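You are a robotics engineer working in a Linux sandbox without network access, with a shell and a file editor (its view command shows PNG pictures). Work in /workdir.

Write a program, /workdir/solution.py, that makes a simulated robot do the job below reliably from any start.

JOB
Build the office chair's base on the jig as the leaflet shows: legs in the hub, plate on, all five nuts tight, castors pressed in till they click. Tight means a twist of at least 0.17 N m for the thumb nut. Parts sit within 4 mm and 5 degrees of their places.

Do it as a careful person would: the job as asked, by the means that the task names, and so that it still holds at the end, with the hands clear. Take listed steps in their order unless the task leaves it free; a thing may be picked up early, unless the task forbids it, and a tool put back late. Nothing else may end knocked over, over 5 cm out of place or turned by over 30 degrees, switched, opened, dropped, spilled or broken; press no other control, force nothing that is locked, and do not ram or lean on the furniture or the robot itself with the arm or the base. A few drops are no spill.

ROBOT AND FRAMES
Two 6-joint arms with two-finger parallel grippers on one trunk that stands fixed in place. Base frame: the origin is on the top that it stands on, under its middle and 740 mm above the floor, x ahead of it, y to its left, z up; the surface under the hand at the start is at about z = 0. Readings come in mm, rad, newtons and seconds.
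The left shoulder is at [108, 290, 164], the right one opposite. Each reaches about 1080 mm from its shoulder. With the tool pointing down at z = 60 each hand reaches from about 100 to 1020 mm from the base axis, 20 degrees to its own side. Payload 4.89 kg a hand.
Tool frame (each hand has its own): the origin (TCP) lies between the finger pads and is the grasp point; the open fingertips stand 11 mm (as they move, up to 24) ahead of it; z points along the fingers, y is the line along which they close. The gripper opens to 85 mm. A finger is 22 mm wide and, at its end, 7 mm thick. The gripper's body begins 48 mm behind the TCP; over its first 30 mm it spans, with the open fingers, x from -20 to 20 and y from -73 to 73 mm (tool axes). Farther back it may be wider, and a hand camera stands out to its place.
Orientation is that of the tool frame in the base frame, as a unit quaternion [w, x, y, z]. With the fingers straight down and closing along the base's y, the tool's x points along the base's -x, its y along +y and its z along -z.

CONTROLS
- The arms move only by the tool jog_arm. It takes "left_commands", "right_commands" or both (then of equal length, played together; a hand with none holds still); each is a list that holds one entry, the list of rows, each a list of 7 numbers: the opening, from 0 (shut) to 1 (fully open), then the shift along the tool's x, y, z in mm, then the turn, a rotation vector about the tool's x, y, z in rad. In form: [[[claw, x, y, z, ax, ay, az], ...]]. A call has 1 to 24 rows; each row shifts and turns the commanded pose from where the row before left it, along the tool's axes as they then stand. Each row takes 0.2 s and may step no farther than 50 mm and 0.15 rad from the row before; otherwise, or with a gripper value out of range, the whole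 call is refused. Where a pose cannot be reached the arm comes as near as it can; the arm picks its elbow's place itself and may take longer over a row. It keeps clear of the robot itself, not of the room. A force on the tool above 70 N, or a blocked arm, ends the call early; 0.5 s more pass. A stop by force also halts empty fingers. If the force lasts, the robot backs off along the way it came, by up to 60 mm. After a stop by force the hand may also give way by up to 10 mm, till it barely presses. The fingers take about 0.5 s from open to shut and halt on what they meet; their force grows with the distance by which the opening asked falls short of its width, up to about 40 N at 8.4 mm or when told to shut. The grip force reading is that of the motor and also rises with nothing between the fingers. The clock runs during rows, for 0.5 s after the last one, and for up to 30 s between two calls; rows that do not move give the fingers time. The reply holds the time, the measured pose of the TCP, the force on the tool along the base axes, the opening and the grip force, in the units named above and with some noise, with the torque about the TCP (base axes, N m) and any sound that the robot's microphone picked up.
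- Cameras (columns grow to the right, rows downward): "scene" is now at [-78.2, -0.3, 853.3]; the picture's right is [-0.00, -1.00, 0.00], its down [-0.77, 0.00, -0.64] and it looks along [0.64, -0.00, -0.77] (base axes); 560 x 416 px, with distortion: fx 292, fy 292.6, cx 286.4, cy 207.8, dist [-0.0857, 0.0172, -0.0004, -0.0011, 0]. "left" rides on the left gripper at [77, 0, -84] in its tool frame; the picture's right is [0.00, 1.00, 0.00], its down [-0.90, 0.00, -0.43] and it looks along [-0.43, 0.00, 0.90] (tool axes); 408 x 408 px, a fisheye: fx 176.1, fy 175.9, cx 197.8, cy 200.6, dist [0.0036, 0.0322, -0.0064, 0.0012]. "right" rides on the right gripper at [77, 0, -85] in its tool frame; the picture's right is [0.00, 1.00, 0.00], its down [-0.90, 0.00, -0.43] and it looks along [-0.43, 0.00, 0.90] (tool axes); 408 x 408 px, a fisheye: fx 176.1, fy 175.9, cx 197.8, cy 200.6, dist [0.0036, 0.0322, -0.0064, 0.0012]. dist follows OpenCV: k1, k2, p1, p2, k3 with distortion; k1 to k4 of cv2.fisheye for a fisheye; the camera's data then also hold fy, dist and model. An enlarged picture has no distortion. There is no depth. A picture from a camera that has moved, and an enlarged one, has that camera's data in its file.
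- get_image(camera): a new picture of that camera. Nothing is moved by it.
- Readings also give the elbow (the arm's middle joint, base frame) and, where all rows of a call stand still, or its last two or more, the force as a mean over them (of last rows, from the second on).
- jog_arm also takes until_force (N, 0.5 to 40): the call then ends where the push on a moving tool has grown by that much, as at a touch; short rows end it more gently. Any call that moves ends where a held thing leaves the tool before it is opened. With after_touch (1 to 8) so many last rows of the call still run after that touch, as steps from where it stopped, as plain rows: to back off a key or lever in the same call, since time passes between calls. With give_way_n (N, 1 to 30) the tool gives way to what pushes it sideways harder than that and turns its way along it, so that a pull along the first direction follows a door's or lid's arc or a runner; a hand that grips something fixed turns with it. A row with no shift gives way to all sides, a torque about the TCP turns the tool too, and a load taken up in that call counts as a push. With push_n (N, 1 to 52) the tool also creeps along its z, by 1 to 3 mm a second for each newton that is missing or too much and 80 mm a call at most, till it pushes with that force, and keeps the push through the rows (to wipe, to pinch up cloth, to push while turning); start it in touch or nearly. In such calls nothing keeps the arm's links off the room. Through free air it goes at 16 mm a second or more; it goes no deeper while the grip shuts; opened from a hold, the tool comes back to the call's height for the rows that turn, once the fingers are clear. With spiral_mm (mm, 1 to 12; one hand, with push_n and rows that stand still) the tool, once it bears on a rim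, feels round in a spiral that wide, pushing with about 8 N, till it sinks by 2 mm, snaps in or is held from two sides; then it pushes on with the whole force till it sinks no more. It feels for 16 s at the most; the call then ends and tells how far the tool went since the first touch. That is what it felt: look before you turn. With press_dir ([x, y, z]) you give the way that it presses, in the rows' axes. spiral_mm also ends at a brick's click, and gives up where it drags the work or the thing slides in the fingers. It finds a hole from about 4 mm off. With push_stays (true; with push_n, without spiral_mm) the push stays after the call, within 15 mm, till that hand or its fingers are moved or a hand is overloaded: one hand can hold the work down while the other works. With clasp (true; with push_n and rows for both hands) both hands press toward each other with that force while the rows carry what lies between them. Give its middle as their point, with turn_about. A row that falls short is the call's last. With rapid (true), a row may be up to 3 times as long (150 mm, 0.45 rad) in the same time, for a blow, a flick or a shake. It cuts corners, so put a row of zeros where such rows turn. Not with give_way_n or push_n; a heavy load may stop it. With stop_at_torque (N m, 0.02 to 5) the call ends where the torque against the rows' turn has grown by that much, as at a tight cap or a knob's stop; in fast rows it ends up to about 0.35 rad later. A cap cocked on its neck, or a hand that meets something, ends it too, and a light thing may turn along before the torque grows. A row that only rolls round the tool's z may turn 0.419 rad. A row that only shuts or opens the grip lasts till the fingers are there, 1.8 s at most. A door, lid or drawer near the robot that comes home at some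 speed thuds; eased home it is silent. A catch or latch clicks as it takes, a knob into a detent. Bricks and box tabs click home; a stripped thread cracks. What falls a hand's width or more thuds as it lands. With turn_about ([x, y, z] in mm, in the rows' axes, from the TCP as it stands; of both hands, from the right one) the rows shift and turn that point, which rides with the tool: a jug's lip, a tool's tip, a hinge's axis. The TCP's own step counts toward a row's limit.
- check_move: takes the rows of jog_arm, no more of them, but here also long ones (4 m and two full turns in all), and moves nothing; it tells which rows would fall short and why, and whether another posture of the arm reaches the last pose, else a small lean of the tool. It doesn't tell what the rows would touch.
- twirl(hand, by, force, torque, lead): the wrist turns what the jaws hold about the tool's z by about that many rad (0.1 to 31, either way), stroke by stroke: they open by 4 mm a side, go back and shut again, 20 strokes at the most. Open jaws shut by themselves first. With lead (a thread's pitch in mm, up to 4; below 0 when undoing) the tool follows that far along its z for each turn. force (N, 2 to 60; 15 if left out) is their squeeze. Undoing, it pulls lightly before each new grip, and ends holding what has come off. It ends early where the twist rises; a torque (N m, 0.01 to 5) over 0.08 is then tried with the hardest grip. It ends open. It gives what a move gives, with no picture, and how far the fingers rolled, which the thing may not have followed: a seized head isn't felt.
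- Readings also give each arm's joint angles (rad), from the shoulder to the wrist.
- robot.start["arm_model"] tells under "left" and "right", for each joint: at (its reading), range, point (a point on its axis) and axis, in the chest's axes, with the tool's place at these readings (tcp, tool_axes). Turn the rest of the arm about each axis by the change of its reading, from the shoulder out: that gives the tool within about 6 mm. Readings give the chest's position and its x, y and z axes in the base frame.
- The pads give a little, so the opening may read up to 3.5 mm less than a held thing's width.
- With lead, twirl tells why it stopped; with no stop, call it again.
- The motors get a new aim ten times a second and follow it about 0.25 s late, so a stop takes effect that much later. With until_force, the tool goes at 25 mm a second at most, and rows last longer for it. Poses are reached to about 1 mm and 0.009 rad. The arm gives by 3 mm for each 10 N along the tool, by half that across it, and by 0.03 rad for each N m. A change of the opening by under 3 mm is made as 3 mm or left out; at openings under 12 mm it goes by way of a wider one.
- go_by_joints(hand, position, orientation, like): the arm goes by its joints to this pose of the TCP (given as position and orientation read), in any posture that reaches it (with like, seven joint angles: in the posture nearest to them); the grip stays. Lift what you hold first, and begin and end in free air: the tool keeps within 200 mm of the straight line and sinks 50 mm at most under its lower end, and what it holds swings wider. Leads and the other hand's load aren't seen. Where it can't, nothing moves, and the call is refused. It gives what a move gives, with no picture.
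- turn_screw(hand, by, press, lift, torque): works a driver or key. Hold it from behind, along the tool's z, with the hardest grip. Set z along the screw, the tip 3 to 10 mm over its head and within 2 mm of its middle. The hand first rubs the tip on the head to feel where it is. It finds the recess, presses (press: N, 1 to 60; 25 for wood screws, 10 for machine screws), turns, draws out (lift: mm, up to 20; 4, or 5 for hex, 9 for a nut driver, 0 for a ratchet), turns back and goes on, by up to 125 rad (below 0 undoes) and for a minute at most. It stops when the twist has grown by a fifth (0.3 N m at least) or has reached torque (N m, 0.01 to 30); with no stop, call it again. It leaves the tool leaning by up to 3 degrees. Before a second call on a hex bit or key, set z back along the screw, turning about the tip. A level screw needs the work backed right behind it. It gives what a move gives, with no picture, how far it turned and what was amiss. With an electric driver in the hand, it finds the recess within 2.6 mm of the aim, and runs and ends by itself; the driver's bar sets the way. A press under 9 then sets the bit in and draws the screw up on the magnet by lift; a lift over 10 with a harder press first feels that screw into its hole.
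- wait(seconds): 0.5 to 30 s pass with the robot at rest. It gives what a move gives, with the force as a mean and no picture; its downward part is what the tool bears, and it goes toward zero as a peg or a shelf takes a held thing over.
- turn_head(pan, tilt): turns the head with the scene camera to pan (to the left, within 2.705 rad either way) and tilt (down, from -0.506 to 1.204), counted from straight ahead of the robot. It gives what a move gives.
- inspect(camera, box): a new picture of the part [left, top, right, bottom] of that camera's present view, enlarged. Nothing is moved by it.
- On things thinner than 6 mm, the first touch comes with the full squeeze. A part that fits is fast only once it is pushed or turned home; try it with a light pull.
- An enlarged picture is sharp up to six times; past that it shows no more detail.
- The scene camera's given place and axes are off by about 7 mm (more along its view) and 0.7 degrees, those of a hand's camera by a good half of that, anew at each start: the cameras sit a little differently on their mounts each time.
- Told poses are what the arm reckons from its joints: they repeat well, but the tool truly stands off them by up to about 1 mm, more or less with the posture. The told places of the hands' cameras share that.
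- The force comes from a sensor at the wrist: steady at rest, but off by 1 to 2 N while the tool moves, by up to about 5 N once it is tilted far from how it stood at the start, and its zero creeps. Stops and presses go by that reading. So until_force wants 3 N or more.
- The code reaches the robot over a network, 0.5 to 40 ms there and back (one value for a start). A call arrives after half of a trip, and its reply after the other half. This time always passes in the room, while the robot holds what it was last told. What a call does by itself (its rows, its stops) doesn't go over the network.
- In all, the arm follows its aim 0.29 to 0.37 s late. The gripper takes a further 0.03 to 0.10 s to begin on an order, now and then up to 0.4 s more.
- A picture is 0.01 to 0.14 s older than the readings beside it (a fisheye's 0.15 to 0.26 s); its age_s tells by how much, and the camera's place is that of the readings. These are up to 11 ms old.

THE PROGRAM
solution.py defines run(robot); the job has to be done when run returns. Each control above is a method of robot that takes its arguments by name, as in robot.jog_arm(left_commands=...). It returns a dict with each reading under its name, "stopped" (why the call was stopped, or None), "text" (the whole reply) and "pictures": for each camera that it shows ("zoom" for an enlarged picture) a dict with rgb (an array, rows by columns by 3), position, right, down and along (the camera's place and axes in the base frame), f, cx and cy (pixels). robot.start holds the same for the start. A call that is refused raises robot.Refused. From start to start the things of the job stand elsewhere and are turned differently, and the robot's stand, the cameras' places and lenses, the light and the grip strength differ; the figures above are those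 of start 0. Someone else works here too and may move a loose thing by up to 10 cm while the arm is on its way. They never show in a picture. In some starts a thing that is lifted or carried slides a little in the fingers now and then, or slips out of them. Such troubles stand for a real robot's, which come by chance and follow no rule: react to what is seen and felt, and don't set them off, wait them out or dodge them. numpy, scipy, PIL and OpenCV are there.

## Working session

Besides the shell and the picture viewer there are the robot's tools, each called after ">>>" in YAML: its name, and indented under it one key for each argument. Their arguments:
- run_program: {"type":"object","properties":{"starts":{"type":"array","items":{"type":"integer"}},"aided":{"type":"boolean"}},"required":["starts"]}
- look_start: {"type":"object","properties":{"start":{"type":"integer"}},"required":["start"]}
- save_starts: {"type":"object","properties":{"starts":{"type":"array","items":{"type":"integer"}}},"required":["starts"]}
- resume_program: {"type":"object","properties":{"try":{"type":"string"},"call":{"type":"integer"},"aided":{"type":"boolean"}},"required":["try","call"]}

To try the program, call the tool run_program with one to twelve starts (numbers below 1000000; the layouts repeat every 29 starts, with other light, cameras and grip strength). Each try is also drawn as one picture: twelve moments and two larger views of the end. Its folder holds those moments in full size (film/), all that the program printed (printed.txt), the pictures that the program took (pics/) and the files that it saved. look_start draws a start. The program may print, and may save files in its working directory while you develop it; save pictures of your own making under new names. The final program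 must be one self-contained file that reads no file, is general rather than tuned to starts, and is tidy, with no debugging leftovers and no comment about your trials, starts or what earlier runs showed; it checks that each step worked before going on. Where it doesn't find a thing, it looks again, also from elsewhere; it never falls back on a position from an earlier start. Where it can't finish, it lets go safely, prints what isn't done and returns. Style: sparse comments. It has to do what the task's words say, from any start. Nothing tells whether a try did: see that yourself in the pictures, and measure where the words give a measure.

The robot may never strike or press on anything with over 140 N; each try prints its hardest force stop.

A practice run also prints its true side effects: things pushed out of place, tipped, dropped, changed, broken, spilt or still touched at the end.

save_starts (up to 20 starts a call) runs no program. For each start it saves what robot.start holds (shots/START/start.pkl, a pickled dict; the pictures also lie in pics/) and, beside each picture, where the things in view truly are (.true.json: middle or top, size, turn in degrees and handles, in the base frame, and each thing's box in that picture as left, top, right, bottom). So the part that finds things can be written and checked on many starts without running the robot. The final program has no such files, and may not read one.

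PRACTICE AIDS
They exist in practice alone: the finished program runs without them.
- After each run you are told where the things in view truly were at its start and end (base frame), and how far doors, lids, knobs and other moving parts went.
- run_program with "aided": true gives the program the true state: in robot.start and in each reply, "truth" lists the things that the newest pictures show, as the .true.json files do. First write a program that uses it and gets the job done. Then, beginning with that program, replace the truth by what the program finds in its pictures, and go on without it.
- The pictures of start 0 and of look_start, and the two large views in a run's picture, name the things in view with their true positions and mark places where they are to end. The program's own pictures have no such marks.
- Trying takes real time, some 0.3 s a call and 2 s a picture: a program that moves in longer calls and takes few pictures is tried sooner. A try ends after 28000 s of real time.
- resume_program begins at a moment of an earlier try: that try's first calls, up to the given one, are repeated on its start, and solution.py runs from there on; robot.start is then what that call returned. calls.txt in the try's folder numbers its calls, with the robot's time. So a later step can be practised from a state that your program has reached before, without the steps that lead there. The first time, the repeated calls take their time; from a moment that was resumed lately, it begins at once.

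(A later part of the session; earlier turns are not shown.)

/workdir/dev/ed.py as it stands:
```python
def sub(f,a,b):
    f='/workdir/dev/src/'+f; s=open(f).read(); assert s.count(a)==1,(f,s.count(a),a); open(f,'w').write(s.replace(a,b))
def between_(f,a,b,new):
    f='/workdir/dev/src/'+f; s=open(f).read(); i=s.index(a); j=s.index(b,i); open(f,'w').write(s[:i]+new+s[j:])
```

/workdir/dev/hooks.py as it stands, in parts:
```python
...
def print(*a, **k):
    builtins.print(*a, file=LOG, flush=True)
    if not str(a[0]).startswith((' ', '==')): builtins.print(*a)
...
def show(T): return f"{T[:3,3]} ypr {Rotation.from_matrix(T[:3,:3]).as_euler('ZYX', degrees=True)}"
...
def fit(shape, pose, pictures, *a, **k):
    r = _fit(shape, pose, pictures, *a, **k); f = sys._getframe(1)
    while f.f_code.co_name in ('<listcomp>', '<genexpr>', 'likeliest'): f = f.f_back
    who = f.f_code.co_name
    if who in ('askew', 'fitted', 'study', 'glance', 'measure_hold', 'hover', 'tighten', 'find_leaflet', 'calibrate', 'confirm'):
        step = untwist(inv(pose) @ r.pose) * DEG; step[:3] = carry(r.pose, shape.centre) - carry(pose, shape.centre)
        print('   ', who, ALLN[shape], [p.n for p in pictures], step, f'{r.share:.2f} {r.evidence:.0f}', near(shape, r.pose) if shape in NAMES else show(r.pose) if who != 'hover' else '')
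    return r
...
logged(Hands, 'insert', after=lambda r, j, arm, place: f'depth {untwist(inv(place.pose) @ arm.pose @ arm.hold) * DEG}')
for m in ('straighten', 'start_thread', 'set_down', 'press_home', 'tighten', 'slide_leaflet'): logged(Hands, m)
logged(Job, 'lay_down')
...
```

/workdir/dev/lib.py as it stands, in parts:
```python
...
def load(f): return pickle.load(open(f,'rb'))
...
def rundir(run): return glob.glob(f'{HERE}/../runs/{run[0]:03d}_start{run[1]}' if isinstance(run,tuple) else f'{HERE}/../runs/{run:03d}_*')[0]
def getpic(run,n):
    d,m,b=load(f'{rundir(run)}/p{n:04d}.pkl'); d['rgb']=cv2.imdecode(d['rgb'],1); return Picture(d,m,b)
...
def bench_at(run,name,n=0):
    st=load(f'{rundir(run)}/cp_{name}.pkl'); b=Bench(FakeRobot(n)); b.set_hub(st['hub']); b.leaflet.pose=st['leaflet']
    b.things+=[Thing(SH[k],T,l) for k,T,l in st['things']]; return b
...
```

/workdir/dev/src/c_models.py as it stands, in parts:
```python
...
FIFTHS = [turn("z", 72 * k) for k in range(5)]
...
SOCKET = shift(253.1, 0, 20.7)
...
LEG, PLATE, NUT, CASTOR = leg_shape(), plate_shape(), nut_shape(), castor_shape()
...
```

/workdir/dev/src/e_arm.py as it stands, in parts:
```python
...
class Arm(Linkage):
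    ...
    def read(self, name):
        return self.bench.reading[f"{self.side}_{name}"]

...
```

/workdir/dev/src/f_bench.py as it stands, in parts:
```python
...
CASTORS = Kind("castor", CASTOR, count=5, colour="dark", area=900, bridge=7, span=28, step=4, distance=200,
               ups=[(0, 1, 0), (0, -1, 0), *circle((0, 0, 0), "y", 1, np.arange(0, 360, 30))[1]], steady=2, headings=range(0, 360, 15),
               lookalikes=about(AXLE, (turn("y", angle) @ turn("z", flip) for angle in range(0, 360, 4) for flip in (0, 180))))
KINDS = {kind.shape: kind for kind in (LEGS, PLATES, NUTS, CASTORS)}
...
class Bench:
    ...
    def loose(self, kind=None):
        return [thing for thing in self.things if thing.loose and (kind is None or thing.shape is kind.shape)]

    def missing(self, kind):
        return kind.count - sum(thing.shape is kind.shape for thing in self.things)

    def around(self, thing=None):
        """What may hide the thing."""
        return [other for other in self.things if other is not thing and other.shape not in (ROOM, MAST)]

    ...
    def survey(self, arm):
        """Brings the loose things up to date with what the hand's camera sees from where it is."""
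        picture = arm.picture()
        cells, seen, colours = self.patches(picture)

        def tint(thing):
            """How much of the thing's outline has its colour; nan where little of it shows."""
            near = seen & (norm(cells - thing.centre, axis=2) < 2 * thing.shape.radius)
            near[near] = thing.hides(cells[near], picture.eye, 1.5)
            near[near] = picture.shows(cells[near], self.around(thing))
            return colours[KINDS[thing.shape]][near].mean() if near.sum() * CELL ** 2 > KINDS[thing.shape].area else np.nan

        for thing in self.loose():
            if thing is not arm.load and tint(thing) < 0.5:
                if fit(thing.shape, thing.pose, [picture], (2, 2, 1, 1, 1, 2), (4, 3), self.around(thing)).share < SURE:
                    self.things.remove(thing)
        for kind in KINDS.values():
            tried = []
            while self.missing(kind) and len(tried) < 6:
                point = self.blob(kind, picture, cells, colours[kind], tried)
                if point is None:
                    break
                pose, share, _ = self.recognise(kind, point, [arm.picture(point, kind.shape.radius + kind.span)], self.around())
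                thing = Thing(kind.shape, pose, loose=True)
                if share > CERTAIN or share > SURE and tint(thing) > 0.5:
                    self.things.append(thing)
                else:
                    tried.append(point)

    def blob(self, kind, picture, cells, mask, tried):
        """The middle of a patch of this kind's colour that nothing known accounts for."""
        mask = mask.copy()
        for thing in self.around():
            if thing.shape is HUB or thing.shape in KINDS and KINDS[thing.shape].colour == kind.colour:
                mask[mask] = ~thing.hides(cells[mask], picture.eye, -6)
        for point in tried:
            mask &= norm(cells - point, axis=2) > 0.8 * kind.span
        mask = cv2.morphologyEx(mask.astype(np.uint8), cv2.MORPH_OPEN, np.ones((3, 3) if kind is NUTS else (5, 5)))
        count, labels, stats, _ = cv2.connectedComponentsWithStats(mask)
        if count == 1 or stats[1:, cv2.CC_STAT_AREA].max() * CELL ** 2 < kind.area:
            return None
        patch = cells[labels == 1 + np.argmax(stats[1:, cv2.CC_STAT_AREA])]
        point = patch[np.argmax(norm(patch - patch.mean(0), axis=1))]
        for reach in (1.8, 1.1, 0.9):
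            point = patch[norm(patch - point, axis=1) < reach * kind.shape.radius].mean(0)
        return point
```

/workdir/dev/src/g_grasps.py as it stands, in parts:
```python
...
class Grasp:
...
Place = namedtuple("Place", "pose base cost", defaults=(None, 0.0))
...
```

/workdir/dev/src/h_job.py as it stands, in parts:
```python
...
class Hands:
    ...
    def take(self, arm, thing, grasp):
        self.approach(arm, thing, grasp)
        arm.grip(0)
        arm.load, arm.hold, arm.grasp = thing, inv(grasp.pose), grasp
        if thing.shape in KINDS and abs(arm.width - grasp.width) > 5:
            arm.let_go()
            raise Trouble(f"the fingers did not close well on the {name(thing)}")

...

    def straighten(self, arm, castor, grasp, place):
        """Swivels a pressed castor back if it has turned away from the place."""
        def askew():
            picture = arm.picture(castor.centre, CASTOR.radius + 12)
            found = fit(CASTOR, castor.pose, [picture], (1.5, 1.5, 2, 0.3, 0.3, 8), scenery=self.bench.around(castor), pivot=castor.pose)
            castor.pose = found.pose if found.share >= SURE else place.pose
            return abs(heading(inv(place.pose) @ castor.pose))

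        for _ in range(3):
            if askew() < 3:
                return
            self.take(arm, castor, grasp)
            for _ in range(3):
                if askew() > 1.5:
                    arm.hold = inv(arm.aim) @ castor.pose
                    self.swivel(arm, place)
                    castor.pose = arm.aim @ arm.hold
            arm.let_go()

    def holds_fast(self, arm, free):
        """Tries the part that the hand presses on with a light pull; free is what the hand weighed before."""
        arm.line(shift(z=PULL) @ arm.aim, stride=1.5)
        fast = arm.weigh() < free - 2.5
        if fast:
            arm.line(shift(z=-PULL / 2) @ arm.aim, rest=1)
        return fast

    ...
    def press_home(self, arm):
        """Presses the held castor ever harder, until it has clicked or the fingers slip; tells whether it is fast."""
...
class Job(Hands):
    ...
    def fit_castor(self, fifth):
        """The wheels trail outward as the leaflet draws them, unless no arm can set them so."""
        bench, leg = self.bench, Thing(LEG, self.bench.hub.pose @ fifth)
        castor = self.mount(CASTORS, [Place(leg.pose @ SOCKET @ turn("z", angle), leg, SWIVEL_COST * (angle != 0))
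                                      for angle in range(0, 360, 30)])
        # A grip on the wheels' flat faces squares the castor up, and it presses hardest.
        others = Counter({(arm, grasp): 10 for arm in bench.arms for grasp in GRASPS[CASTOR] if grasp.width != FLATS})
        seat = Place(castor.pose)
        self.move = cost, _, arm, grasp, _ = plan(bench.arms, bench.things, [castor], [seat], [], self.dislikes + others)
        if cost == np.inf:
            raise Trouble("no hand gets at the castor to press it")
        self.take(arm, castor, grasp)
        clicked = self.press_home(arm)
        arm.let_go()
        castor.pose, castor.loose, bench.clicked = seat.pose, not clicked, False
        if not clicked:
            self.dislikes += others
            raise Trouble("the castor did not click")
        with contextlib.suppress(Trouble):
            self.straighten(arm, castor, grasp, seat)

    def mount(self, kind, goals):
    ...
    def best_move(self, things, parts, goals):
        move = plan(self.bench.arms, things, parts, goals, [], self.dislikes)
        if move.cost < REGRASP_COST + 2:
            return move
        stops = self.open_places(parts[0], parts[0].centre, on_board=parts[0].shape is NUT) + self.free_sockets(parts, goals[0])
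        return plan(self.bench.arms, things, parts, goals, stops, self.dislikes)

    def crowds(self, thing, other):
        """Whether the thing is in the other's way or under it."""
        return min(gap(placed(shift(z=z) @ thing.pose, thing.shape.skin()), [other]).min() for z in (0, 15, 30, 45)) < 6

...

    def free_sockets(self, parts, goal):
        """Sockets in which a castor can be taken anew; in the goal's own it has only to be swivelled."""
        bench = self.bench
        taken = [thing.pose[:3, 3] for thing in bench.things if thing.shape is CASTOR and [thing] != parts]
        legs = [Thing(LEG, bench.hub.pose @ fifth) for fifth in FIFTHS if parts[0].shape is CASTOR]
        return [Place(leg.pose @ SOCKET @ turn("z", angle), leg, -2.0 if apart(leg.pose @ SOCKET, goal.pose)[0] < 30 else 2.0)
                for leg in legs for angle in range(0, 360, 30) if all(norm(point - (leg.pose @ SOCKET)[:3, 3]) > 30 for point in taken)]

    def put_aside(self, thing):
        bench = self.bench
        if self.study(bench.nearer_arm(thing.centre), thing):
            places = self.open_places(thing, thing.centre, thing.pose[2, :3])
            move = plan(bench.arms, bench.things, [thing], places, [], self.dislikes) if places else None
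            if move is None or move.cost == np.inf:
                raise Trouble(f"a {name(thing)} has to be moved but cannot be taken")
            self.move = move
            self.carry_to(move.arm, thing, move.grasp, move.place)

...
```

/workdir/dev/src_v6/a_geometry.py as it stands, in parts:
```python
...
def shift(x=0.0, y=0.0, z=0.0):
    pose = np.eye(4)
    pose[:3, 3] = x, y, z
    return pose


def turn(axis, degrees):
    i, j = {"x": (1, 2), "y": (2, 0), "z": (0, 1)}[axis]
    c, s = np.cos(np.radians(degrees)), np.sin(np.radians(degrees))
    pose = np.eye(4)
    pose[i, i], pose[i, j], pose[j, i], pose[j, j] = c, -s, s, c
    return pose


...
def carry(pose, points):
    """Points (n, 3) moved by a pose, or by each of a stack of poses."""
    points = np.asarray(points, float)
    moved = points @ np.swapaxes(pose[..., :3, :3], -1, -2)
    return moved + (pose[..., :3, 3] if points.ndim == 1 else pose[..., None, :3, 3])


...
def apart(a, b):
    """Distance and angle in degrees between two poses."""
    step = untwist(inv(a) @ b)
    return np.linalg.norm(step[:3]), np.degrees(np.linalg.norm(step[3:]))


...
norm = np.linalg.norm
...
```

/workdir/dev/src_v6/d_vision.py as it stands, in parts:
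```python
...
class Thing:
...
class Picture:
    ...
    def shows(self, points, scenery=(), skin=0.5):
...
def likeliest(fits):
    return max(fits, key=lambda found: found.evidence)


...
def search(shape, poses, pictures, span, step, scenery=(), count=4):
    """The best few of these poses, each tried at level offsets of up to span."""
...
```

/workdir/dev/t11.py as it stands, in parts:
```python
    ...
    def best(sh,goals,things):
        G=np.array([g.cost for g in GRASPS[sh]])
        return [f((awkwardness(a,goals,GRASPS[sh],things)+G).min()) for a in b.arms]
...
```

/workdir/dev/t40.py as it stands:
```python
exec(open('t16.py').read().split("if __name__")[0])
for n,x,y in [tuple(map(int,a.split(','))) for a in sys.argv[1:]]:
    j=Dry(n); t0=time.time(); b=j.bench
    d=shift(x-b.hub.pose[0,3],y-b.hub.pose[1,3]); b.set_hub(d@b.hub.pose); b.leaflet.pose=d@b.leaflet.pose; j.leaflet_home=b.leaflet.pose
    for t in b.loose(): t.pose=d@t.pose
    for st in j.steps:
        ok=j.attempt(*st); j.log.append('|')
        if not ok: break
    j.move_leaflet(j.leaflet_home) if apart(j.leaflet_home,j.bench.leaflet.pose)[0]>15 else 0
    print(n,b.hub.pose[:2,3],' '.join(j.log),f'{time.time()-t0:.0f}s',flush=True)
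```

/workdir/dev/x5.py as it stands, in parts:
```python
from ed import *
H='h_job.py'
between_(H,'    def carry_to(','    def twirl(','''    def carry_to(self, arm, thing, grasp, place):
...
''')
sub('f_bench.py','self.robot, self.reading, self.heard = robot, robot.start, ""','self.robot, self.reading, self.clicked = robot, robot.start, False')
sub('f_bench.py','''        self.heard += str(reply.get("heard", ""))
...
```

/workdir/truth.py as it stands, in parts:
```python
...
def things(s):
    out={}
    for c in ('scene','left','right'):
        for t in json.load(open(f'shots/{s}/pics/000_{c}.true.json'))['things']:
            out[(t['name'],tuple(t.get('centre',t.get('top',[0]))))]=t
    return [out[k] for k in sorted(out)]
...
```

```bash
cd /workdir/dev; python3 - <<'E'
from ed import *
between_('h_job.py',"    def free_sockets(self, parts, goal):","    def put_aside(self, thing):",'''    def free_seats(self, parts, goal):
        """Seats in which a leg or a castor can be taken anew; in the goal's own socket a castor has only to be swivelled."""
        bench, shape = self.bench, parts[0].shape
        others = [thing for thing in bench.things if thing.shape in KINDS and [thing] != parts]
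        legs = [Thing(LEG, bench.hub.pose @ fifth) for fifth in FIFTHS]
        if shape is LEG:
            return [Place(leg.pose, bench.hub, 2.0) for leg in legs
                    if not any(self.crowds(thing, leg) if thing.loose else norm(thing.centre - leg.centre) < 30 for thing in others)]
        return [Place(leg.pose @ SOCKET @ turn("z", angle), leg, -2.0 if apart(leg.pose @ SOCKET, goal.pose)[0] < 30 else 2.0)
                for leg in legs for angle in range(0, 360, 30)
                if shape is CASTOR and all(apart(thing.pose, leg.pose @ SOCKET)[0] > 30 for thing in others)]

''')
sub('h_job.py',"self.free_sockets(parts, goals[0])","self.free_seats(parts, goals[0])")
E
(python3 t40.py 7,765,95 9,765,45 > o1.txt &  python3 t40.py 3,715,95 17,765,95 > o2.txt; wait); cat o1.txt o2.txt
```

```text
{'leg': 90, 'clamp plate': 180, 'thumb nut': 240, 'castor': 366, 'leaflet': 54}
7 [765.  95.] Lle1 | Rle0 | Rle11>OTHER Lle1 | Rle2 | Rle0 | Lcl1 | Lth0 | Lth0 | Lth0 | Lth0 | Lth1 | LEAF0,-120[l1] Lca10 Lca22 | Lca6>own Rca0~ Rca0 | Lca6 Lca0 | Lca13>table Lca6>own Lca0~ Lca0 | Lca14>table Lca4 Lca0 | LEAF0,0[l1] 67s
9 [765.  45.] Lca4>table Lle4 | Rle0 | Rle11>OTHER Lle1 | Rle2 | Rle0 | Lcl0 | Lth0 | Lth0 | Lth0 | Lth0 | Lth0 | LEAF0,-80[l1] Lca10 Lca19 | Lca6>own Rca0~ Rca0 | Lca7 Lca0 | Lca8>own Lca0~ Lca0 | Lca11>own Rca0~ Rca0 | LEAF0,0[l1] 51s
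{'leg': 90, 'clamp plate': 180, 'thumb nut': 240, 'castor': 366, 'leaflet': 54}
3 [715.  95.] Lle2 | Rle0 | Rle11>OTHER Lle1 | Rle2 | Rle0 | Lcl3 | Lth0 | Lth0 | Lth0 | Lth0 | LEAF0,-80[l1] Lth1 | Lca9 Lca21 | Lca6>own Rca0~ Rca0 | Lca8>own Lca1~ Lca0 | Lca11>own Lca0~ Lca0 | Lca7>own Lca0~ Lca0 | LEAF0,0[l1] 51s
17 [765.  95.] Lle1 | Rle0 | Rle11>OTHER Lle1 | Rle2 | Rle0 | Lcl0 | Lth0 | Lth0 | Lth1 | Lth1 | Lth2 | LEAF0,-160[l3] Lca1 Lca3 | Lca7 Rca0 | Lca14>table Lca6 Lca0 | Lca4 Lca0 | Lca12>own Lca0~ Lca0 | LEAF0,0[l3] 43s
```

```bash
cd /workdir/dev; awk '/== castor 1/,0' ../runs/040_start34/log.txt | cut -c1-250 | head -90
```

```text
== castor 1 call 391 t=1441.0 real 1184 missing [0, 0, 0, 0]
    study castor [394, 396] [ 0.7 -0.   0.9  0.1  0.3  0.2] 0.86 160 | est-true [ 0.2 -0.2  1.3] yaw 157.0 tilt 90
    recognise castor [394, 396] -> [344.5 307.6  25.3] ypr [157.5   0.   90.1] 0.84 153 | est-true [ 0.2 -0.2  1.2] yaw 157.0 tilt 90 3.8s
  take #396 left castor at [333.2 332.8  25.3] cost 9.0 w 53.5 g [15.2 34.8 43.3] ypr [ 54.5  45.2 134.8] to seat [918.2 -55.6  82.7] ypr [-0.  0.  0.]
    glance castor [398] [ 0.4  0.3 -0.1  0.  -0.2 -0. ] 0.88 76 | est-true [0.6 0.1 1.2] yaw 157.0 tilt 90
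    grip #400 w=53.1 F=[-1.5, -2.9, 1.6] T=[0.07, -0.07, -0.04]
   -> width 53.1
  swivel #400 
   -> False F [-1.5, -2.9, 1.6] T [0.07, -0.07, -0.04]
  insert #401 
    fitted castor [404] [ 0.9 -1.8  2.   0.  -0.2  0.2] 0.87 62 | est-true [-1.4 -1.3  1.5] yaw 0.0 tilt 0
    hover leg [404] [-2.8 -0.6  0.   0.   0.   0. ] 0.94 34 | est-true [-1.8 -1.2  1.9] yaw 0.0 tilt 0
    #406 t=1478.8 jog_arm {'until_force': 5} p=[929.9, -19.6, 127.1] F=[-2.1, 1.2, 1.5] w=53.1 g=47.1 ['stopped in row 13 (left hand): TOUCH']
   -> depth [-2.9 -0.5  3.1 -0.  -0.1 -0.2]
    glance castor [409] [0.1 0.7 0.4 0.3 0.4 0.3] 0.86 67 | est-true [-1.5 -0.5  2.3] yaw 0.0 tilt 0
  take #409 left castor at [935.5 -55.5 105.3] cost 18.1 w 53.5 g [12.7 29.4 47.6] ypr [-106.1  -25.7 -146.3] to table [915.4 -55.5  86.3] ypr [-0.  0.  0.]
    glance castor [412] [-0.1  0.  -0.1 -0.   0.1 -0.3] 0.76 70 | est-true [-1.6 -0.5  2.2] yaw 0.0 tilt 0
    grip #414 w=52.8 F=[0.8, 1.5, 3.0] T=[-0.16, -0.34, 0.04]
   -> width 52.8
  press_home #414 
    weigh #415 p=[928.1, -25.8, 133.9] F=[0.8, 1.5, 3.0]
    #416 t=1496.9 jog_arm {'push_n': 16} p=[928.1, -25.5, 132.1] F=[-2.7, 3.4, 15.9] w=52.8 g=46.7 ['heard: snap']
    #417 t=1499.4 jog_arm {'push_n': 2} p=[928.4, -25.0, 135.4] F=[1.7, 2.5, 6.6] w=48.8 g=46.0 []
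  straighten #419 
    askew castor [420] [-0.4 -1.8 -1.   0.1  0.1 -4. ] 0.73 63 | est-true [-1.9 -0.3  2.2] yaw -4.0 tilt 0
  take #420 left castor at [935.1 -57.3 104.2] cost 18.1 w 53.5 g [12.7 29.4 47.6] ypr [-106.1  -25.7 -146.3] to table [915.4 -55.5  86.3] ypr [-0.  0.  0.]
    glance castor [422] [ 0.2 -0.1  0.1 -0.1  0.1 -0.2] 0.77 71 | est-true [-1.7 -0.5  2.3] yaw -4.0 tilt 0
    grip #424 w=48.8 F=[-3.7, 3.2, 4.5] T=[0.13, 0.13, -0.25]
   -> width 48.8
    askew castor [425] [ 0.5 -2.  -0.3 -0.   0.1 -0.5] 0.84 54 | est-true [-1.2 -0.5  2. ] yaw -5.0 tilt 0
  swivel #425 
   -> True F [0.5, 4.9, 4.5] T [0.53, -0.23, -1.07]
    askew castor [427] [-0.6  0.3  1.  -0.4  0.1 -1.6] 0.74 38 | est-true [-1.4  0.6  2. ] yaw -4.0 tilt 1
  swivel #427 
   -> True F [5.5, 2.9, 2.3] T [0.52, -0.37, -0.95]
    askew castor [429] [-1.  -0.4  0.2 -0.4  0.1 -2.3] 0.71 35 | est-true [-1.3  1.   2.1] yaw -4.0 tilt 1
  swivel #429 
   -> True F [0.0, 3.8, 2.1] T [0.49, -0.13, -0.88]
    askew castor [433] [-0.8 -1.7  0.4 -0.4  0.1 -2.1] 0.70 42 | est-true [-1.5  0.2  2.3] yaw -4.0 tilt 0
  take #433 left castor at [935.5 -54.8 104.3] cost 18.1 w 53.5 g [12.7 29.4 47.6] ypr [-106.1  -25.7 -146.3] to table [915.4 -55.5  86.3] ypr [-0.  0.  0.]
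    glance castor [435] [-0.1 -0.2 -0.  -0.4  0.1  0. ] 0.66 45 | est-true [-1.6  0.   2.2] yaw -4.0 tilt 0
    grip #437 w=48.8 F=[-1.5, 1.4, 3.9] T=[-0.12, -0.14, -0.01]
   -> width 48.8
    askew castor [438] [ 1.  -1.7  0.2 -0.5  0.1 -0.8] 0.74 38 | est-true [-1.6  0.3  2.4] yaw -4.0 tilt 0
  swivel #438 
   -> True F [1.3, 4.2, 4.4] T [0.41, -0.18, -0.93]
    askew castor [440] [-0.5  0.5 -0.6 -0.3  0.1 -1.4] 0.72 36 | est-true [-1.4  0.7  2.1] yaw -4.0 tilt 1
  swivel #440 
   -> True F [2.7, 2.3, 3.8] T [0.47, -0.37, -0.93]
    askew castor [442] [-0.7 -0.6  0.1 -0.4  0.  -1.7] 0.67 29 | est-true [-1.2  0.9  2. ] yaw -3.0 tilt 1
  swivel #442 
   -> True F [4.2, 2.5, 2.9] T [0.6, -0.26, -1.18]
    askew castor [446] [-0.7 -0.4  0.3 -0.4  0.  -1.3] 0.68 40 | est-true [-1.5  0.8  2.2] yaw -3.0 tilt 0
== castor 2 call 446 t=1530.7 real 1252 missing [0, 0, 0, 0]
    study castor [450, 452] [ 0.9  0.1  0.9 -0.  -0.2 -0.3] 0.83 161 | est-true [-0.3 -0.3  1.1] yaw 129.0 tilt 90
    recognise castor [450, 452] -> [382.3 184.2  25.2] ypr [128.4   0.3  90. ] 0.83 157 | est-true [-0.2 -0.3  1.1] yaw 129.0 tilt 90 7.6s
  take #452 left castor at [384.7 211.7  25.1] cost 8.0 w 57 g [20.   5.7 34.7] ypr [ 90.  45. 180.] to seat [ 743.2 -296.2   82.7] ypr [48.  0.  0.]
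    glance castor [454] [ 0.3  0.1 -0.1 -0.  -0.  -0. ] 0.89 82 | est-true [ 0.  -0.2  1. ] yaw 129.0 tilt 90
    grip #456 w=57.1 F=[-2.7, -2.6, 2.7] T=[-0.03, -0.19, -0.03]
   -> width 57.1
  swivel #456 
   -> False F [-2.7, -2.6, 2.7] T [-0.03, -0.19, -0.03]
  insert #457 
    fitted castor [461] [-0.2 -0.8  1.1  0.   0.3  0.6] 0.92 72 | est-true [-1.3 -0.6  2. ] yaw 48.0 tilt 0
    hover leg [461] [ 0.5 -0.4  0.  -0.  -0.  -0. ] 0.95 29 | est-true [ 0.4 -1.2  1.9] yaw -72.0 tilt 0
    #463 t=1569.5 jog_arm {'until_force': 5} p=[753.1, -276.8, 137.9] F=[-1.8, 1.4, -0.5] w=57.1 g=46.1 ['stopped in row 5 (left hand): TOUCH']
    #464 t=1588.0 jog_arm {'push_n': 10, 'spiral_mm': 4} p=[753.4, -276.6, 119.9] F=[-0.3, 4.1, 8.4] w=57.1 g=45.8 ['the left tool went since the first touch: [0.5, 0.5, -0.3]']
    fitted castor [465] [-0.2  0.1  0.2  0.7 -0.  -0. ] 0.82 57 | est-true [-1.8 -0.3  2.6] yaw 47.0 tilt 0
   -> depth [ 0.3 -0.2  4.1  0.1  0.6 -0.4]
    study castor [472, 474] [ 1.4  0.4 -2.1 -0.1 -1.2 -0.6] 0.72 102 | est-true [ 0.7 -0.9  0.4] yaw 47.0 tilt 0
    recognise castor [472, 474] -> [ 751.9 -288.5   80.4] ypr [ 47.  -15.7  -0.2] 0.74 116 | est-true [3.5 1.9 1.1] yaw 47.0 tilt 0 19.8s
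  take #474 right castor at [ 758.5 -281.2  103.5] cost 0.0 w 48.0 g [12.   0.  42.9] ypr [180.   0. 180.] to seat [ 743.2 -296.2   82.7] ypr [-72.   0.   0.]
    glance castor [477] [-0.2  0.3  0.1  0.   0.1 -0. ] 0.74 49 | est-true [ 0.2 -0.9  0.5] yaw 47.0 tilt 0
    grip #479 w=47.9 F=[-0.1, -0.2, -0.2] T=[0.06, 0.0, 0.01]
   -> width 47.9
  swivel #479 
   -> True F [-0.6, 2.2, -0.1] T [0.1, 0.12, -0.01]
    glance castor [483] [ 0.  -0.9  0.9 -0.1  0.2  0.2] 0.84 65 | est-true [-0.  -0.5  1.6] yaw -72.0 tilt 0
  take #483 right castor at [ 750.  -315.5  104.6] cost 0.0 w 48.0 g [12.   0.  42.9] ypr [180.   0. 180.] to table [ 743.8 -296.4   85.6] ypr [-72.   0.   0.]
    glance castor [485] [-0.1  0.2 -0.1  0.1  0.1 -0. ] 0.86 68 | est-true [-0.1 -0.3  1.4] yaw -72.0 tilt 0
    grip #487 w=47.9 F=[0.2, -0.4, 0.0] T=[0.08, 0.07, 0.0]
   -> width 47.9
  press_home #487 
    weigh #488 p=[747.3, -308.0, 128.7] F=[0.3, 0.0, 0.2]
    #489 t=1646.3 jog_arm {'push_n': 16} p=[748.1, -308.0, 128.0] F=[-3.6, -0.3, 16.2] w=47.9 g=46.7 []
    #490 t=1648.2 jog_arm {'push_n': 20} p=[748.3, -307.9, 127.9] F=[-4.3, -0.4, 20.1] w=47.9 g=46.4 []
    #491 t=1650.0 jog_arm {'push_n': 24} p=[748.3, -307.8, 127.3] F=[-6.0, 2.6, 24.3] w=47.9 g=46.5 ['heard: snap']
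    #492 t=1651.9 jog_arm {'push_n': 2} p=[748.2, -307.8, 127.4] F=[-0.3, 2.2, 2.2] w=47.9 g=47.0 []
  straighten #494 
    askew castor [495] [ 0.3  0.7 -1.2  0.   0.1  0.3] 0.84 65 | est-true [0.3 0.2 1.3] yaw -72.0 tilt 0
```

```bash
cd /workdir/dev; cat > castlog.py <<'E'
import sys,re
for f in sys.argv[1:]:
    L=open(f).read().split('\n'); idx=[i for i,l in enumerate(L) if l.startswith('  press_home')]
    for i in idx:
        tk=next(l for l in L[i::-1] if l.startswith('  take')); pre=next(l for l in L[i::-1] if 'glance' in l)
        j=i+1
        while j<len(L) and not L[j].startswith('==') and not L[j].startswith('  press_home'): j+=1
        seg=L[i:j]; ys=[re.search(r'yaw (\S+)',l).group(1) for l in seg if 'askew' in l and 'yaw' in l]
        pr=[re.search(r"'push_n': (\d+).*F=(\[.*?\]) w=(\S+)",l).groups() for l in seg if 'push_n' in l]
        Ts=[l.split(' T ')[1] for l in seg if '-> True F' in l]
        w=re.search(r'cost (\S+) w (\S+) g (.*?) to',tk).groups(); y0=re.search(r'yaw (\S+)',pre)
        y0=y0.group(1) if y0 else '?'
        if w[1]!='48.0' or len(ys)>1 or (ys and ys[0]!=y0): print(f.split('/')[-2],tk.split()[2],w,'pre',y0,'post',ys,pr[-2:],Ts[:2])
E
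python3 castlog.py ../runs/040*/log.txt ../runs/039*/log.txt | cut -c1-330
```

```text
040_start0 left ('3.0', '48.0', '[ 8.1  0.  41.8] ypr [180.  30. 180.]') pre -1.0 post ['0.0'] [('20', '[-1.4, -0.1, 20.2]', '48.1'), ('2', '[-0.7, -0.8, 1.5]', '48.1')] []
040_start0 left ('0.0', '48.0', '[12.   0.  42.9] ypr [180.   0. 180.]') pre 71.0 post ['72.0'] [('32', '[-4.1, -1.6, 31.2]', '48.1'), ('2', '[-0.2, -0.5, 3.8]', '48.1')] []
040_start1 left ('16.8', '57', '[20.  7. 33.] ypr [ -90.  -60. -180.]') pre 0.0 post ['0.0'] [('24', '[1.2, -3.1, 23.5]', '57.2'), ('2', '[2.2, -3.1, 1.6]', '57.2')] []
040_start13 left ('19.3', '53.5', '[12.7 29.4 47.6] ypr [-106.1  -25.7 -146.3]') pre 0.0 post ['-8.0', '-8.0', '-7.0', '-6.0', '-6.0', '-7.0', '-6.0', '-6.0', '-6.0', '-7.0', '-6.0', '-6.0'] [('16', '[-0.5, 3.0, 16.6]', '53.2'), ('2', '[0.2, 1.0, 1.4]', '53.2')] ['[0.41, 0.31, -1.25]', '[0.24, 0.1, -0.8]']
040_start13 left ('0.0', '48.0', '[12.   0.  42.9] ypr [180.   0. 180.]') pre 71.0 post ['72.0'] [('20', '[-4.6, 4.3, 19.9]', '48.0'), ('2', '[0.2, -0.1, 1.1]', '48.0')] []
040_start13 right ('0.0', '48.0', '[12.   0.  42.9] ypr [180.   0. 180.]') pre 143.0 post ['144.0'] [('24', '[-4.8, -4.1, 25.4]', '48.0'), ('2', '[0.4, 0.3, 1.5]', '48.0')] []
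040_start14 left ('15.8', '57', '[20.  7. 33.] ypr [ -90.  -60. -180.]') pre -3.0 post ['-3.0', '-3.0', '-2.0', '-2.0', '-2.0'] [('20', '[-0.3, -3.5, 19.4]', '57.7'), ('2', '[-2.1, -2.9, 1.9]', '57.7')] ['[0.21, 0.08, -0.91]', '[0.08, -0.03, -0.55]']
040_start16 left ('23.1', '53.5', '[15.2 34.8 43.3] ypr [ 54.5  45.2 134.8]') pre 0.0 post ['-3.0'] [('28', '[-1.4, 2.9, 27.6]', '53.2'), ('2', '[-2.9, 0.7, 2.7]', '53.2')] []
040_start16 left ('0.3', '48.0', '[10.   0.  42.6] ypr [180.  15. 180.]') pre -145.0 post ['-144.0'] [('24', '[-1.7, 3.6, 24.2]', '48.1'), ('2', '[3.0, 0.3, 2.8]', '48.1')] []
040_start3 left ('15.8', '57', '[20.   5.7 34.7] ypr [ -90.  -45. -180.]') pre 0.0 post ['0.0'] [('16', '[0.2, 0.3, 15.7]', '57.3'), ('2', '[-0.8, 2.5, 2.1]', '57.3')] []
040_start33 left ('18.1', '53.5', '[12.7 29.4 47.6] ypr [-106.1  -25.7 -146.3]') pre -4.0 post ['-5.0', '-5.0', '-4.0', '-4.0', '-4.0', '-4.0', '-4.0', '-4.0', '-3.0'] [('24', '[-2.1, 0.3, 24.2]', '48.6'), ('2', '[-1.1, -1.6, 2.1]', '48.6')] ['[0.83, 0.14, -1.04]', '[0.55, -0.16, -0.6]']
040_start33 right ('0.0', '48.0', '[12.   0.  42.9] ypr [180.   0. 180.]') pre -73.0 post ['-72.0'] [('32', '[-4.7, -1.5, 31.6]', '47.9'), ('2', '[-0.1, 1.1, 3.0]', '47.9')] []
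040_start33 right ('0.3', '48.0', '[10.   0.  42.6] ypr [180.  15. 180.]') pre 144.0 post ['143.0'] [('24', '[-5.1, -3.3, 24.3]', '47.9'), ('2', '[0.6, 0.3, 1.0]', '47.9')] []
040_start34 left ('18.1', '53.5', '[12.7 29.4 47.6] ypr [-106.1  -25.7 -146.3]') pre 0.0 post ['-4.0', '-5.0', '-4.0', '-4.0', '-4.0', '-4.0', '-4.0', '-3.0', '-3.0'] [('16', '[-2.7, 3.4, 15.9]', '52.8'), ('2', '[1.7, 2.5, 6.6]', '48.8')] ['[0.53, -0.23, -1.07]', '[0.52, -0.37, -0.95]']
040_start36 left ('19.4', '53.5', '[ 9.7 29.4 45.3] ypr [-112.2  -20.7 -130.9]') pre 0.0 post ['-3.0'] [('24', '[-5.3, 5.7, 23.4]', '53.1'), ('2', '[-2.3, 3.8, 3.2]', '53.1')] []
040_start41 right ('0.3', '48.0', '[14.   0.  42.6] ypr [180. -15. 180.]') pre -145.0 post ['-144.0'] [('32', '[-6.6, -4.2, 30.2]', '48.0'), ('2', '[-0.6, -2.8, 1.7]', '48.0')] []
040_start46 left ('20.6', '53.5', '[15.2 34.8 43.3] ypr [-125.5  -45.2 -134.8]') pre 0.0 post ['-4.0', '-4.0', '-4.0', '-3.0', '-3.0'] [('24', '[-0.6, 2.2, 24.4]', '53.2'), ('2', '[-0.5, 0.7, 2.2]', '53.2')] ['[0.47, 0.11, -1.32]', '[0.35, 0.16, -0.89]']
040_start6 left ('19.4', '53.5', '[ 9.7 29.4 45.3] ypr [-112.2  -20.7 -130.9]') pre -1.0 post ['-6.0', '-6.0', '-5.0', '-4.0', '-4.0', '-5.0', '-4.0', '-4.0', '-4.0', '-5.0', '-4.0', '-4.0'] [('16', '[-5.6, 2.9, 15.6]', '53.1'), ('2', '[-10.1, 3.0, 0.8]', '53.1')] ['[0.82, 0.18, -1.09]', '[0.64, -0.01, -0.8]']
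039_start17 left ('20.4', '53.5', '[12.7 29.4 47.6] ypr [-106.1  -25.7 -146.3]') pre 0.0 post [] [('28', '[-5.0, 2.5, 28.2]', '53.1'), ('2', '[0.1, 0.3, 2.5]', '53.1')] []
039_start4 left ('18.1', '53.5', '[12.7 29.4 47.6] ypr [-106.1  -25.7 -146.3]') pre 0.0 post [] [('16', '[-1.7, 0.4, 14.9]', '53.2'), ('2', '[-4.1, -0.4, 1.7]', '53.2')] []
039_start5 left ('18.1', '53.5', '[12.7 29.4 47.6] ypr [-106.1  -25.7 -146.3]') pre 0.0 post [] [('24', '[0.1, 2.0, 23.6]', '52.9'), ('2', '[3.2, 0.8, 1.5]', '48.8')] []
039_start7 left ('19.4', '53.5', '[ 9.7 29.4 45.3] ypr [-112.2  -20.7 -130.9]') pre 0.0 post [] [('16', '[-3.6, 3.0, 15.1]', '53.3'), ('2', '[-4.9, 1.1, 1.5]', '53.3')] []
039_start8 left ('18.1', '53.5', '[12.7 29.4 47.6] ypr [-106.1  -25.7 -146.3]') pre -2.0 post [] [('20', '[-2.4, 4.4, 18.4]', '52.9'), ('2', '[-3.1, 2.4, 1.8]', '52.9')] []
039_start9 left ('18.1', '53.5', '[12.7 29.4 47.6] ypr [-106.1  -25.7 -146.3]') pre -1.0 post [] [('24', '[-6.0, 0.5, 23.1]', '52.8'), ('2', '[-3.9, 0.0, 1.8]', '52.8')] []
```

```bash
cd /workdir/dev; n=$(grep -n "435 N\|passed its limit" ../runs/040_start34/log.txt | head -1 | cut -d: -f1); sed -n "$((n-4)),$((n+30))p" ../runs/040_start34/log.txt | cut -c1-220; grep -n "def castor_shape" -A26 src/c_models.py
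```

```text
    fitted castor [511] [-1.5  1.6  1.7  0.1  0.1  0.3] 0.82 48 | est-true [-0.8 -1.4  1.8] yaw 132.0 tilt 1
    hover leg [511] [ 0.8 -0.5  0.  -0.  -0.  -0. ] 0.95 33 | est-true [ 0.9 -0.8  1.9] yaw 72.0 tilt 0
    #513 t=1697.5 jog_arm {'until_force': 5} p=[710.0, 170.5, 127.8] F=[-2.0, 1.0, 0.4] w=53.1 g=46.7 ['stopped in row 13 (left hand): TOUCH']
   -> depth [-2.1 -0.3  3.8 -0.4  0.3 -0.3]
    #516 t=1702.7 jog_arm {} p=[750.5, 155.1, 67.5] F=[44.1, 5.3, -0.4] w=84.2 g=8.5 ['stops so far: 1, the hardest at 435 N', 'stopped in row 2 (left hand): the force on the tool passed its limit at 435 N (the readings 
castor 3: the left arm was stopped: stopped in row 2 (left hand): the force on the tool passed its limit at 435 N (the readings are from after the stop); the commanded pose is now the measured one
  look_at #516 [750.5 155.1   0. ] 300
    #517 t=1705.1 jog_arm {} p=[712.7, 168.7, 91.6] F=[2.8, 0.7, -3.0] w=85.1 g=0.4 ['stops so far: 2, the hardest at 435 N', 'stopped in row 6 (left hand): the force on the tool passed its limit at 84 N (the readings ar
castor 3: the left arm was stopped: stopped in row 6 (left hand): the force on the tool passed its limit at 84 N (the readings are from after the stop); the commanded pose is now the measured one
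    #518 t=1706.6 jog_arm {} p=[702.9, 166.7, 103.1] F=[1.0, -1.5, -6.0] w=85.1 g=0.3 ['stops so far: 3, the hardest at 435 N', 'stopped in row 4 (left hand): the force on the tool passed its limit at 84 N (the readings 
castor 3: the left arm was stopped: stopped in row 4 (left hand): the force on the tool passed its limit at 84 N (the readings are from after the stop); the commanded pose is now the measured one
    recognise castor [522] -> [744.2 162.   52.3] ypr [ 13.1 -27.1 175.9] 0.47 -1 | est-true [  6.3 -20.4 -58.4] yaw 9.0 tilt 0 12.4s
    recognise castor [523] -> [739.3 163.3  54.4] ypr [ 10.2 -40.4 177.3] 0.54 11 | est-true [  2.6 -19.7 -50. ] yaw 9.0 tilt 0 12.6s
  make_room #523 cost inf
    recognise castor [526] -> [661.8 307.7  32.6] ypr [ -90.4  -49.9 -179.8] 0.23 -56 | est-true [-102.3   93.2  -67.3] yaw 9.0 tilt 0 8.9s
    recognise castor [527] -> [757.2 221.2 -10.4] ypr [-167.4   -7.6    6.4] 0.30 -23 | est-true [-24.2  32.5 -92. ] yaw 9.0 tilt 0 3.7s
    recognise castor [528] -> [763.8 189.9  22.6] ypr [  8.1 -16.5   0.8] 0.44 -2 | est-true [ 13.5   4.6 -56.5] yaw 9.0 tilt 0 3.6s
    recognise castor [529] -> [793.3 269.3  26.9] ypr [-76.8  60.7  12.8] 0.22 -44 | est-true [ 31.2  56.  -84.5] yaw 9.0 tilt 0 7.7s
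    recognise castor [530] -> [732.5 184.7  50.9] ypr [   4.2  -21.2 -175. ] 0.47 -1 | est-true [ -6.2   1.2 -62.5] yaw 9.0 tilt 0 10.2s
castor 3: there is no way to take a castor to its seat
    study castor [533, 535] [ 0.2  0.2  0.1  0.4 -0.4 -0.1] 0.83 159 | est-true [-0.1 -0.4  1.5] yaw -90.0 tilt 90
    recognise castor [533, 535] -> [700.8 546.8  25.5] ypr [-89.6  -0.4  90.3] 0.84 162 | est-true [-0.1 -0.4  1.5] yaw -90.0 tilt 90 13.4s
  take #535 left castor at [681.9 526.6  25.5] cost 6.7 w 57 g [20.   7.8 31.1] ypr [ -90.  -75. -180.] to seat [743.5 185.2  82.7] ypr [-18.   0.   0.]
    glance castor [537] [ 0.2  0.   0.3 -0.1 -0.4 -0.3] 0.93 107 | est-true [ 0.2 -0.4  1.8] yaw -90.0 tilt 90
    grip #539 w=57.1 F=[-1.0, 0.5, 3.6] T=[-0.01, -0.13, -0.01]
   -> width 57.1
  swivel #539 
   -> False F [-1.0, 0.5, 3.6] T [-0.01, -0.13, -0.01]
  insert #540 
    #541 t=1769.5 jog_arm {} p=[762.1, 185.0, 160.6] F=[-14.3, -1.3, 30.9] w=58.7 g=46.1 ['heard: snap', 'stops so far: 3, the hardest at 435 N']
    fitted castor [544] [ 0.8  0.2  1.  -0.1 -0.2  0.1] 0.16 -61 | est-true [  1.    2.8 -13.6] yaw -15.0 tilt 4
    fitted castor [544] [ 0.1 -0.9 -2.4  0.3  2.1  3.9] 0.84 75 | est-true [-0.2  0.1  1.2] yaw -15.0 tilt 4
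    fitted castor [544] [ 0.6  1.9  3.3 -1.4  0.4  1.2] 0.51 6 | est-true [-0.9 -0.5 -0.4] yaw -15.0 tilt 4
    fitted castor [544] [-0.7 -1.7 -0.4 -2.8  1.8  1.7] 0.48 4 | est-true [-0.3  1.3  0.3] yaw -15.0 tilt 4
    fitted castor [544] [ 0.6  1.1 -0.2  3.3  0.1  2. ] 0.44 -3 | est-true [-1.1 -2.   2.7] yaw -15.0 tilt 4
67:def castor_shape():
68-    """From the collar's seat, z toward the wheels and y along their axle."""
69-    shape = Shape(3)
70-    hood = circle(AXLE, "y", 28.5, np.linspace(93, 242, 7))[0]
71-    for side in (-1, 1):
72-        across = np.array([0, side, 0])
73-        shape.solid(np.vstack([drum(AXLE, "y", 25, (12 * side, 17 * side), 20), drum(AXLE, "y", 23.2, (7.4 * side, 24 * side), 20)]))
74-        shape.ring(AXLE + 24 * across, "y", 23.3, bright=-1)
75-        shape.ring(AXLE + 24 * across, "y", 17.6, bright=1)
76-        shape.ring(AXLE + 22 * across, "y", 28.5, (93, 242))
77-        shape.ring(AXLE + 7.4 * across, "y", 23.1, (-80, 80))
78-        shape.tube(AXLE + 9.5 * across, AXLE + 21.5 * across, 24.8)
79-    shape.solid(np.vstack([hood + (0, 22, 0), hood - (0, 22, 0)]))
80-    shape.tube(AXLE - (0, 22, 0), AXLE + (0, 22, 0), 28.5, arc=(hood[[0, -1]].mean(0) - AXLE) / 28.5)
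81-    for end in (*hood[[0, -1]], *circle(AXLE, "y", 26, (93, 242))[0]):
82-        shape.line(end - (0, 22, 0), end + (0, 22, 0))
83-    shape.solid(drum((0, 0, 0), "z", 5.5, (-22, 0), 10)).solid(drum((0, 0, 0), "z", 8.4, (0, 33), 10))
84-    shape.tube((0, 0, -19), (0, 0, 0), 5.5)
85-    shape.tube((0, 0, 2), (0, 0, 26), 8.3)
86-    for height, radius in ((-22, 3.8), (2, 8.3)):
87-        shape.ring((0, 0, height), "z", radius)
88-    return shape
89-
90-
91-def hub_shape():
92-    """From the middle of its top."""
93-    shape = Shape(4)
```

```bash
cd /workdir/dev; python3 - <<'E'
from ed import *
sub('f_bench.py',"""        for kind in KINDS.values():
            tried = []
""","""        self.check_sockets(arm, picture)
        for kind in KINDS.values():
            tried = []
""")
sub('f_bench.py',"""    def blob(self, kind,""",'''    def check_sockets(self, arm, picture):
        """Looks for missing castors in the sockets, where colour does not tell them from the legs."""
        for socket in [thing.pose @ SOCKET for thing in self.things if thing.shape is LEG and not thing.loose]:
            point, scenery = carry(socket, (0, 0, 25)), self.around()
            if self.missing(CASTORS) and picture.shows(point[None], scenery)[0]:
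                pictures = [arm.picture(point, 65)]
                poses = [socket @ shift(z=z) @ turn("z", angle) for z in (3, 9) for angle in CASTORS.headings]
                pose, share, _ = likeliest(fit(CASTOR, pose, pictures, (2, 2, 2, 2, 2, 8), (4, 2.5, 1.5), scenery)
                                           for pose in search(CASTOR, poses, pictures, 3, 3, scenery))
                if share > 0.65:
                    self.things.append(Thing(CASTOR, pose, loose=True))

    def blob(self, kind,''')
between_('h_job.py',"    def straighten(self, arm, castor, grasp, place):","    def holds_fast(self, arm, free):","")
sub('h_job.py',"""        self.take(arm, castor, grasp)
        clicked = self.press_home(arm)
""","""        # Pinched aslant by one wheel, it turns a little under the push; the hand leads by as much.
        lead = -12 * grasp.pose[1, 2] * grasp.pose[0, 1] * grasp.pose[2, 1]
        self.take(arm, castor, Grasp(turn("z", lead) @ grasp.pose, grasp.width, grasp.cost))
        clicked = self.press_home(arm)
""")
sub('h_job.py',"""        with contextlib.suppress(Trouble):
            self.straighten(arm, castor, grasp, seat)
""","")
E
sed -i "s/for m in ('straighten', /for m in (/; s/who in ('askew', /who in ('check_sockets', /" hooks.py
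cat > t43.py <<'E'
from lib import *
for ypr in ([-106.1,-25.7,-146.3],[54.5,45.2,134.8],[-112.2,-20.7,-130.9],[-125.5,-45.2,-134.8],[-90,-60,-180]):
    R=Rotation.from_euler('ZYX',ypr,degrees=True).as_matrix(); print(ypr,-12*R[1,2]*R[0,1]*R[2,1],R[:,2],R[:,1])
class A:
    def __init__(s,p): s.p=p
    def picture(s,*a): return s.p
_fit=fit
def fit(*a,**k):
    r=_fit(*a,**k); best.append(r.share); return r
for run,label,ns in (((40,34),'castor3',range(519,532)),((40,34),'castor2',range(466,475)),((40,6),'castor3',None),((40,13),'castor4',None)):
    st=load(f'{rundir(run)}/cp_{label}.pkl'); ns=ns or range(st['n'],st['n']+45)
    for n in ns:
        if not os.path.exists(f'{rundir(run)}/p{n:04d}.pkl'): continue
        p=getpic(run,n); b=bench_at(run,label)
        if p.data['rgb'].shape[0]!=408: continue
        b.things=[t for t in b.things if t.shape is not CASTOR]; best=[]; t0=time.time()
        b.check_sockets(A(p),p); print(run,n,np.round([max(best[i:i+4]) for i in range(0,len(best),4)],2),[show(t.pose) for t in b.loose(CASTORS)],round(time.time()-t0,1))
E
python3 t43.py | cut -c1-260; sed -n '/    def shows/,/^    def /p' src/d_vision.py
```

```text
[-106.1, -25.7, -146.3] 2.600530295206798 [ 0.43 -0.5  -0.75] [-0.87 -0.   -0.5 ]
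[54.5, 45.2, 134.8] 4.25608570459425 [ 0.29 -0.82 -0.5 ] [0.87 0.   0.5 ]
[-112.2, -20.7, -130.9] 2.999223445904873 [ 0.61 -0.5  -0.61] [-0.71  0.   -0.71]
[-125.5, -45.2, -134.8] 4.25608570459425 [ 0.29 -0.82 -0.5 ] [-0.87 -0.   -0.5 ]
[-90, -60, -180] 1.153777611830138e-15 [ 0.   -0.87 -0.5 ] [-1. -0. -0.]
(40, 34) 521 [] ['[744.57 181.95  88.92] ypr [ 9.36 -0.42 -1.27]'] 0.4
(40, 34) 522 [] ['[742.77 182.9   86.51] ypr [ 8.74  0.92 -0.38]'] 0.3
(40, 34) 523 [] ['[742.68 182.89  86.62] ypr [ 8.76  1.17 -0.38]'] 0.3
(40, 34) 525 [] ['[742.97 182.67  86.83] ypr [ 8.93  0.24 -0.18]'] 0.3
(40, 34) 526 [] [] 0.0
(40, 34) 527 [] ['[742.85 183.04  86.13] ypr [ 8.61  0.02 -0.2 ]'] 0.3
(40, 34) 528 [] ['[743.22 183.06  85.74] ypr [ 8.73 -0.59 -0.22]'] 0.3
(40, 34) 529 [] ['[743.31 183.34  85.72] ypr [ 8.66 -0.87  0.02]'] 0.3
(40, 34) 530 [] ['[743.22 183.04  85.74] ypr [ 8.76 -0.62 -0.24]'] 0.3
(40, 34) 471 [] ['[ 745.4  -294.15   89.58] ypr [47.04  0.36  0.16]'] 0.8
(40, 34) 472 [] ['[ 745.75 -295.12   84.61] ypr [47.   -1.64 -0.27]'] 0.3
(40, 34) 474 [] ['[ 744.33 -297.06   85.66] ypr [47.12  1.04 -0.11]'] 0.3
(40, 6) 653 [] ['[ 843.96 -243.74   83.79] ypr [-71.64   0.79  -0.1 ]'] 0.4
(40, 6) 657 [] [] 0.0
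(40, 6) 658 [] [] 0.0
(40, 6) 661 [] [] 0.0
(40, 6) 664 [] [] 0.0
(40, 6) 671 [] ['[1017.77   -2.82   84.94] ypr [-6.19  0.35 -0.22]'] 0.7
(40, 6) 676 [] ['[843.63 234.91  85.34] ypr [71.69 -0.68  0.68]'] 0.4
(40, 6) 679 [] ['[844.47 233.46  86.05] ypr [71.66  0.57 -0.09]'] 0.3
(40, 6) 690 [] ['[845.49 233.43  85.31] ypr [71.62  0.58 -0.04]'] 0.4
(40, 6) 693 [] [] 0.0
(40, 6) 694 [] [] 0.0
(40, 6) 696 [] [] 0.0
(40, 13) 737 [] ['[693.45 132.83  84.45] ypr [71.39  0.87  0.  ]'] 0.4
(40, 13) 739 [] ['[693.93 132.36  85.09] ypr [72.1   0.8   0.16]'] 0.3
(40, 13) 740 [] [] 0.0
(40, 13) 742 [] [] 0.0
(40, 13) 747 [] [] 0.0
(40, 13) 754 [] [] 0.0
(40, 13) 759 [] [] 0.0
(40, 13) 760 [] [] 0.0
(40, 13) 762 [] [] 0.0
(40, 13) 764 [] ['[ 691.89 -343.54   86.29] ypr [-69.7   -0.39  -0.46]'] 0.4
(40, 13) 771 [] [] 0.4
(40, 13) 778 [] ['[694.18 131.29  84.92] ypr [72.7   0.87  1.29]', '[ 410.79 -253.61   87.22] ypr [-53.89   0.42  -0.7 ]'] 0.9
(40, 13) 779 [] ['[ 412.58 -254.26   84.04] ypr [-54.04  -1.67  -0.03]'] 0.3
(40, 13) 781 [] ['[ 411.66 -252.66   85.34] ypr [-53.74   1.88  -0.11]'] 0.3
    def shows(self, points, scenery=(), skin=0.5):
        shown = self.frames(self.project(points))
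        rays, toward = points[shown] - self.eye, self.balls[:, :3] - self.eye
        depth = np.clip(unit(rays) @ toward.T, 0, norm(rays, axis=1)[:, None])
        miss = (toward ** 2).sum(1) - 2 * depth * (unit(rays) @ toward.T) + depth ** 2
        shown[shown] = np.all(miss > (self.balls[:, 3] + 2) ** 2, axis=1)
        for thing in scenery:
            shown[shown] = ~thing.hides(points[shown], self.eye, skin)
        return shown

    def smooth(self, grain):
```

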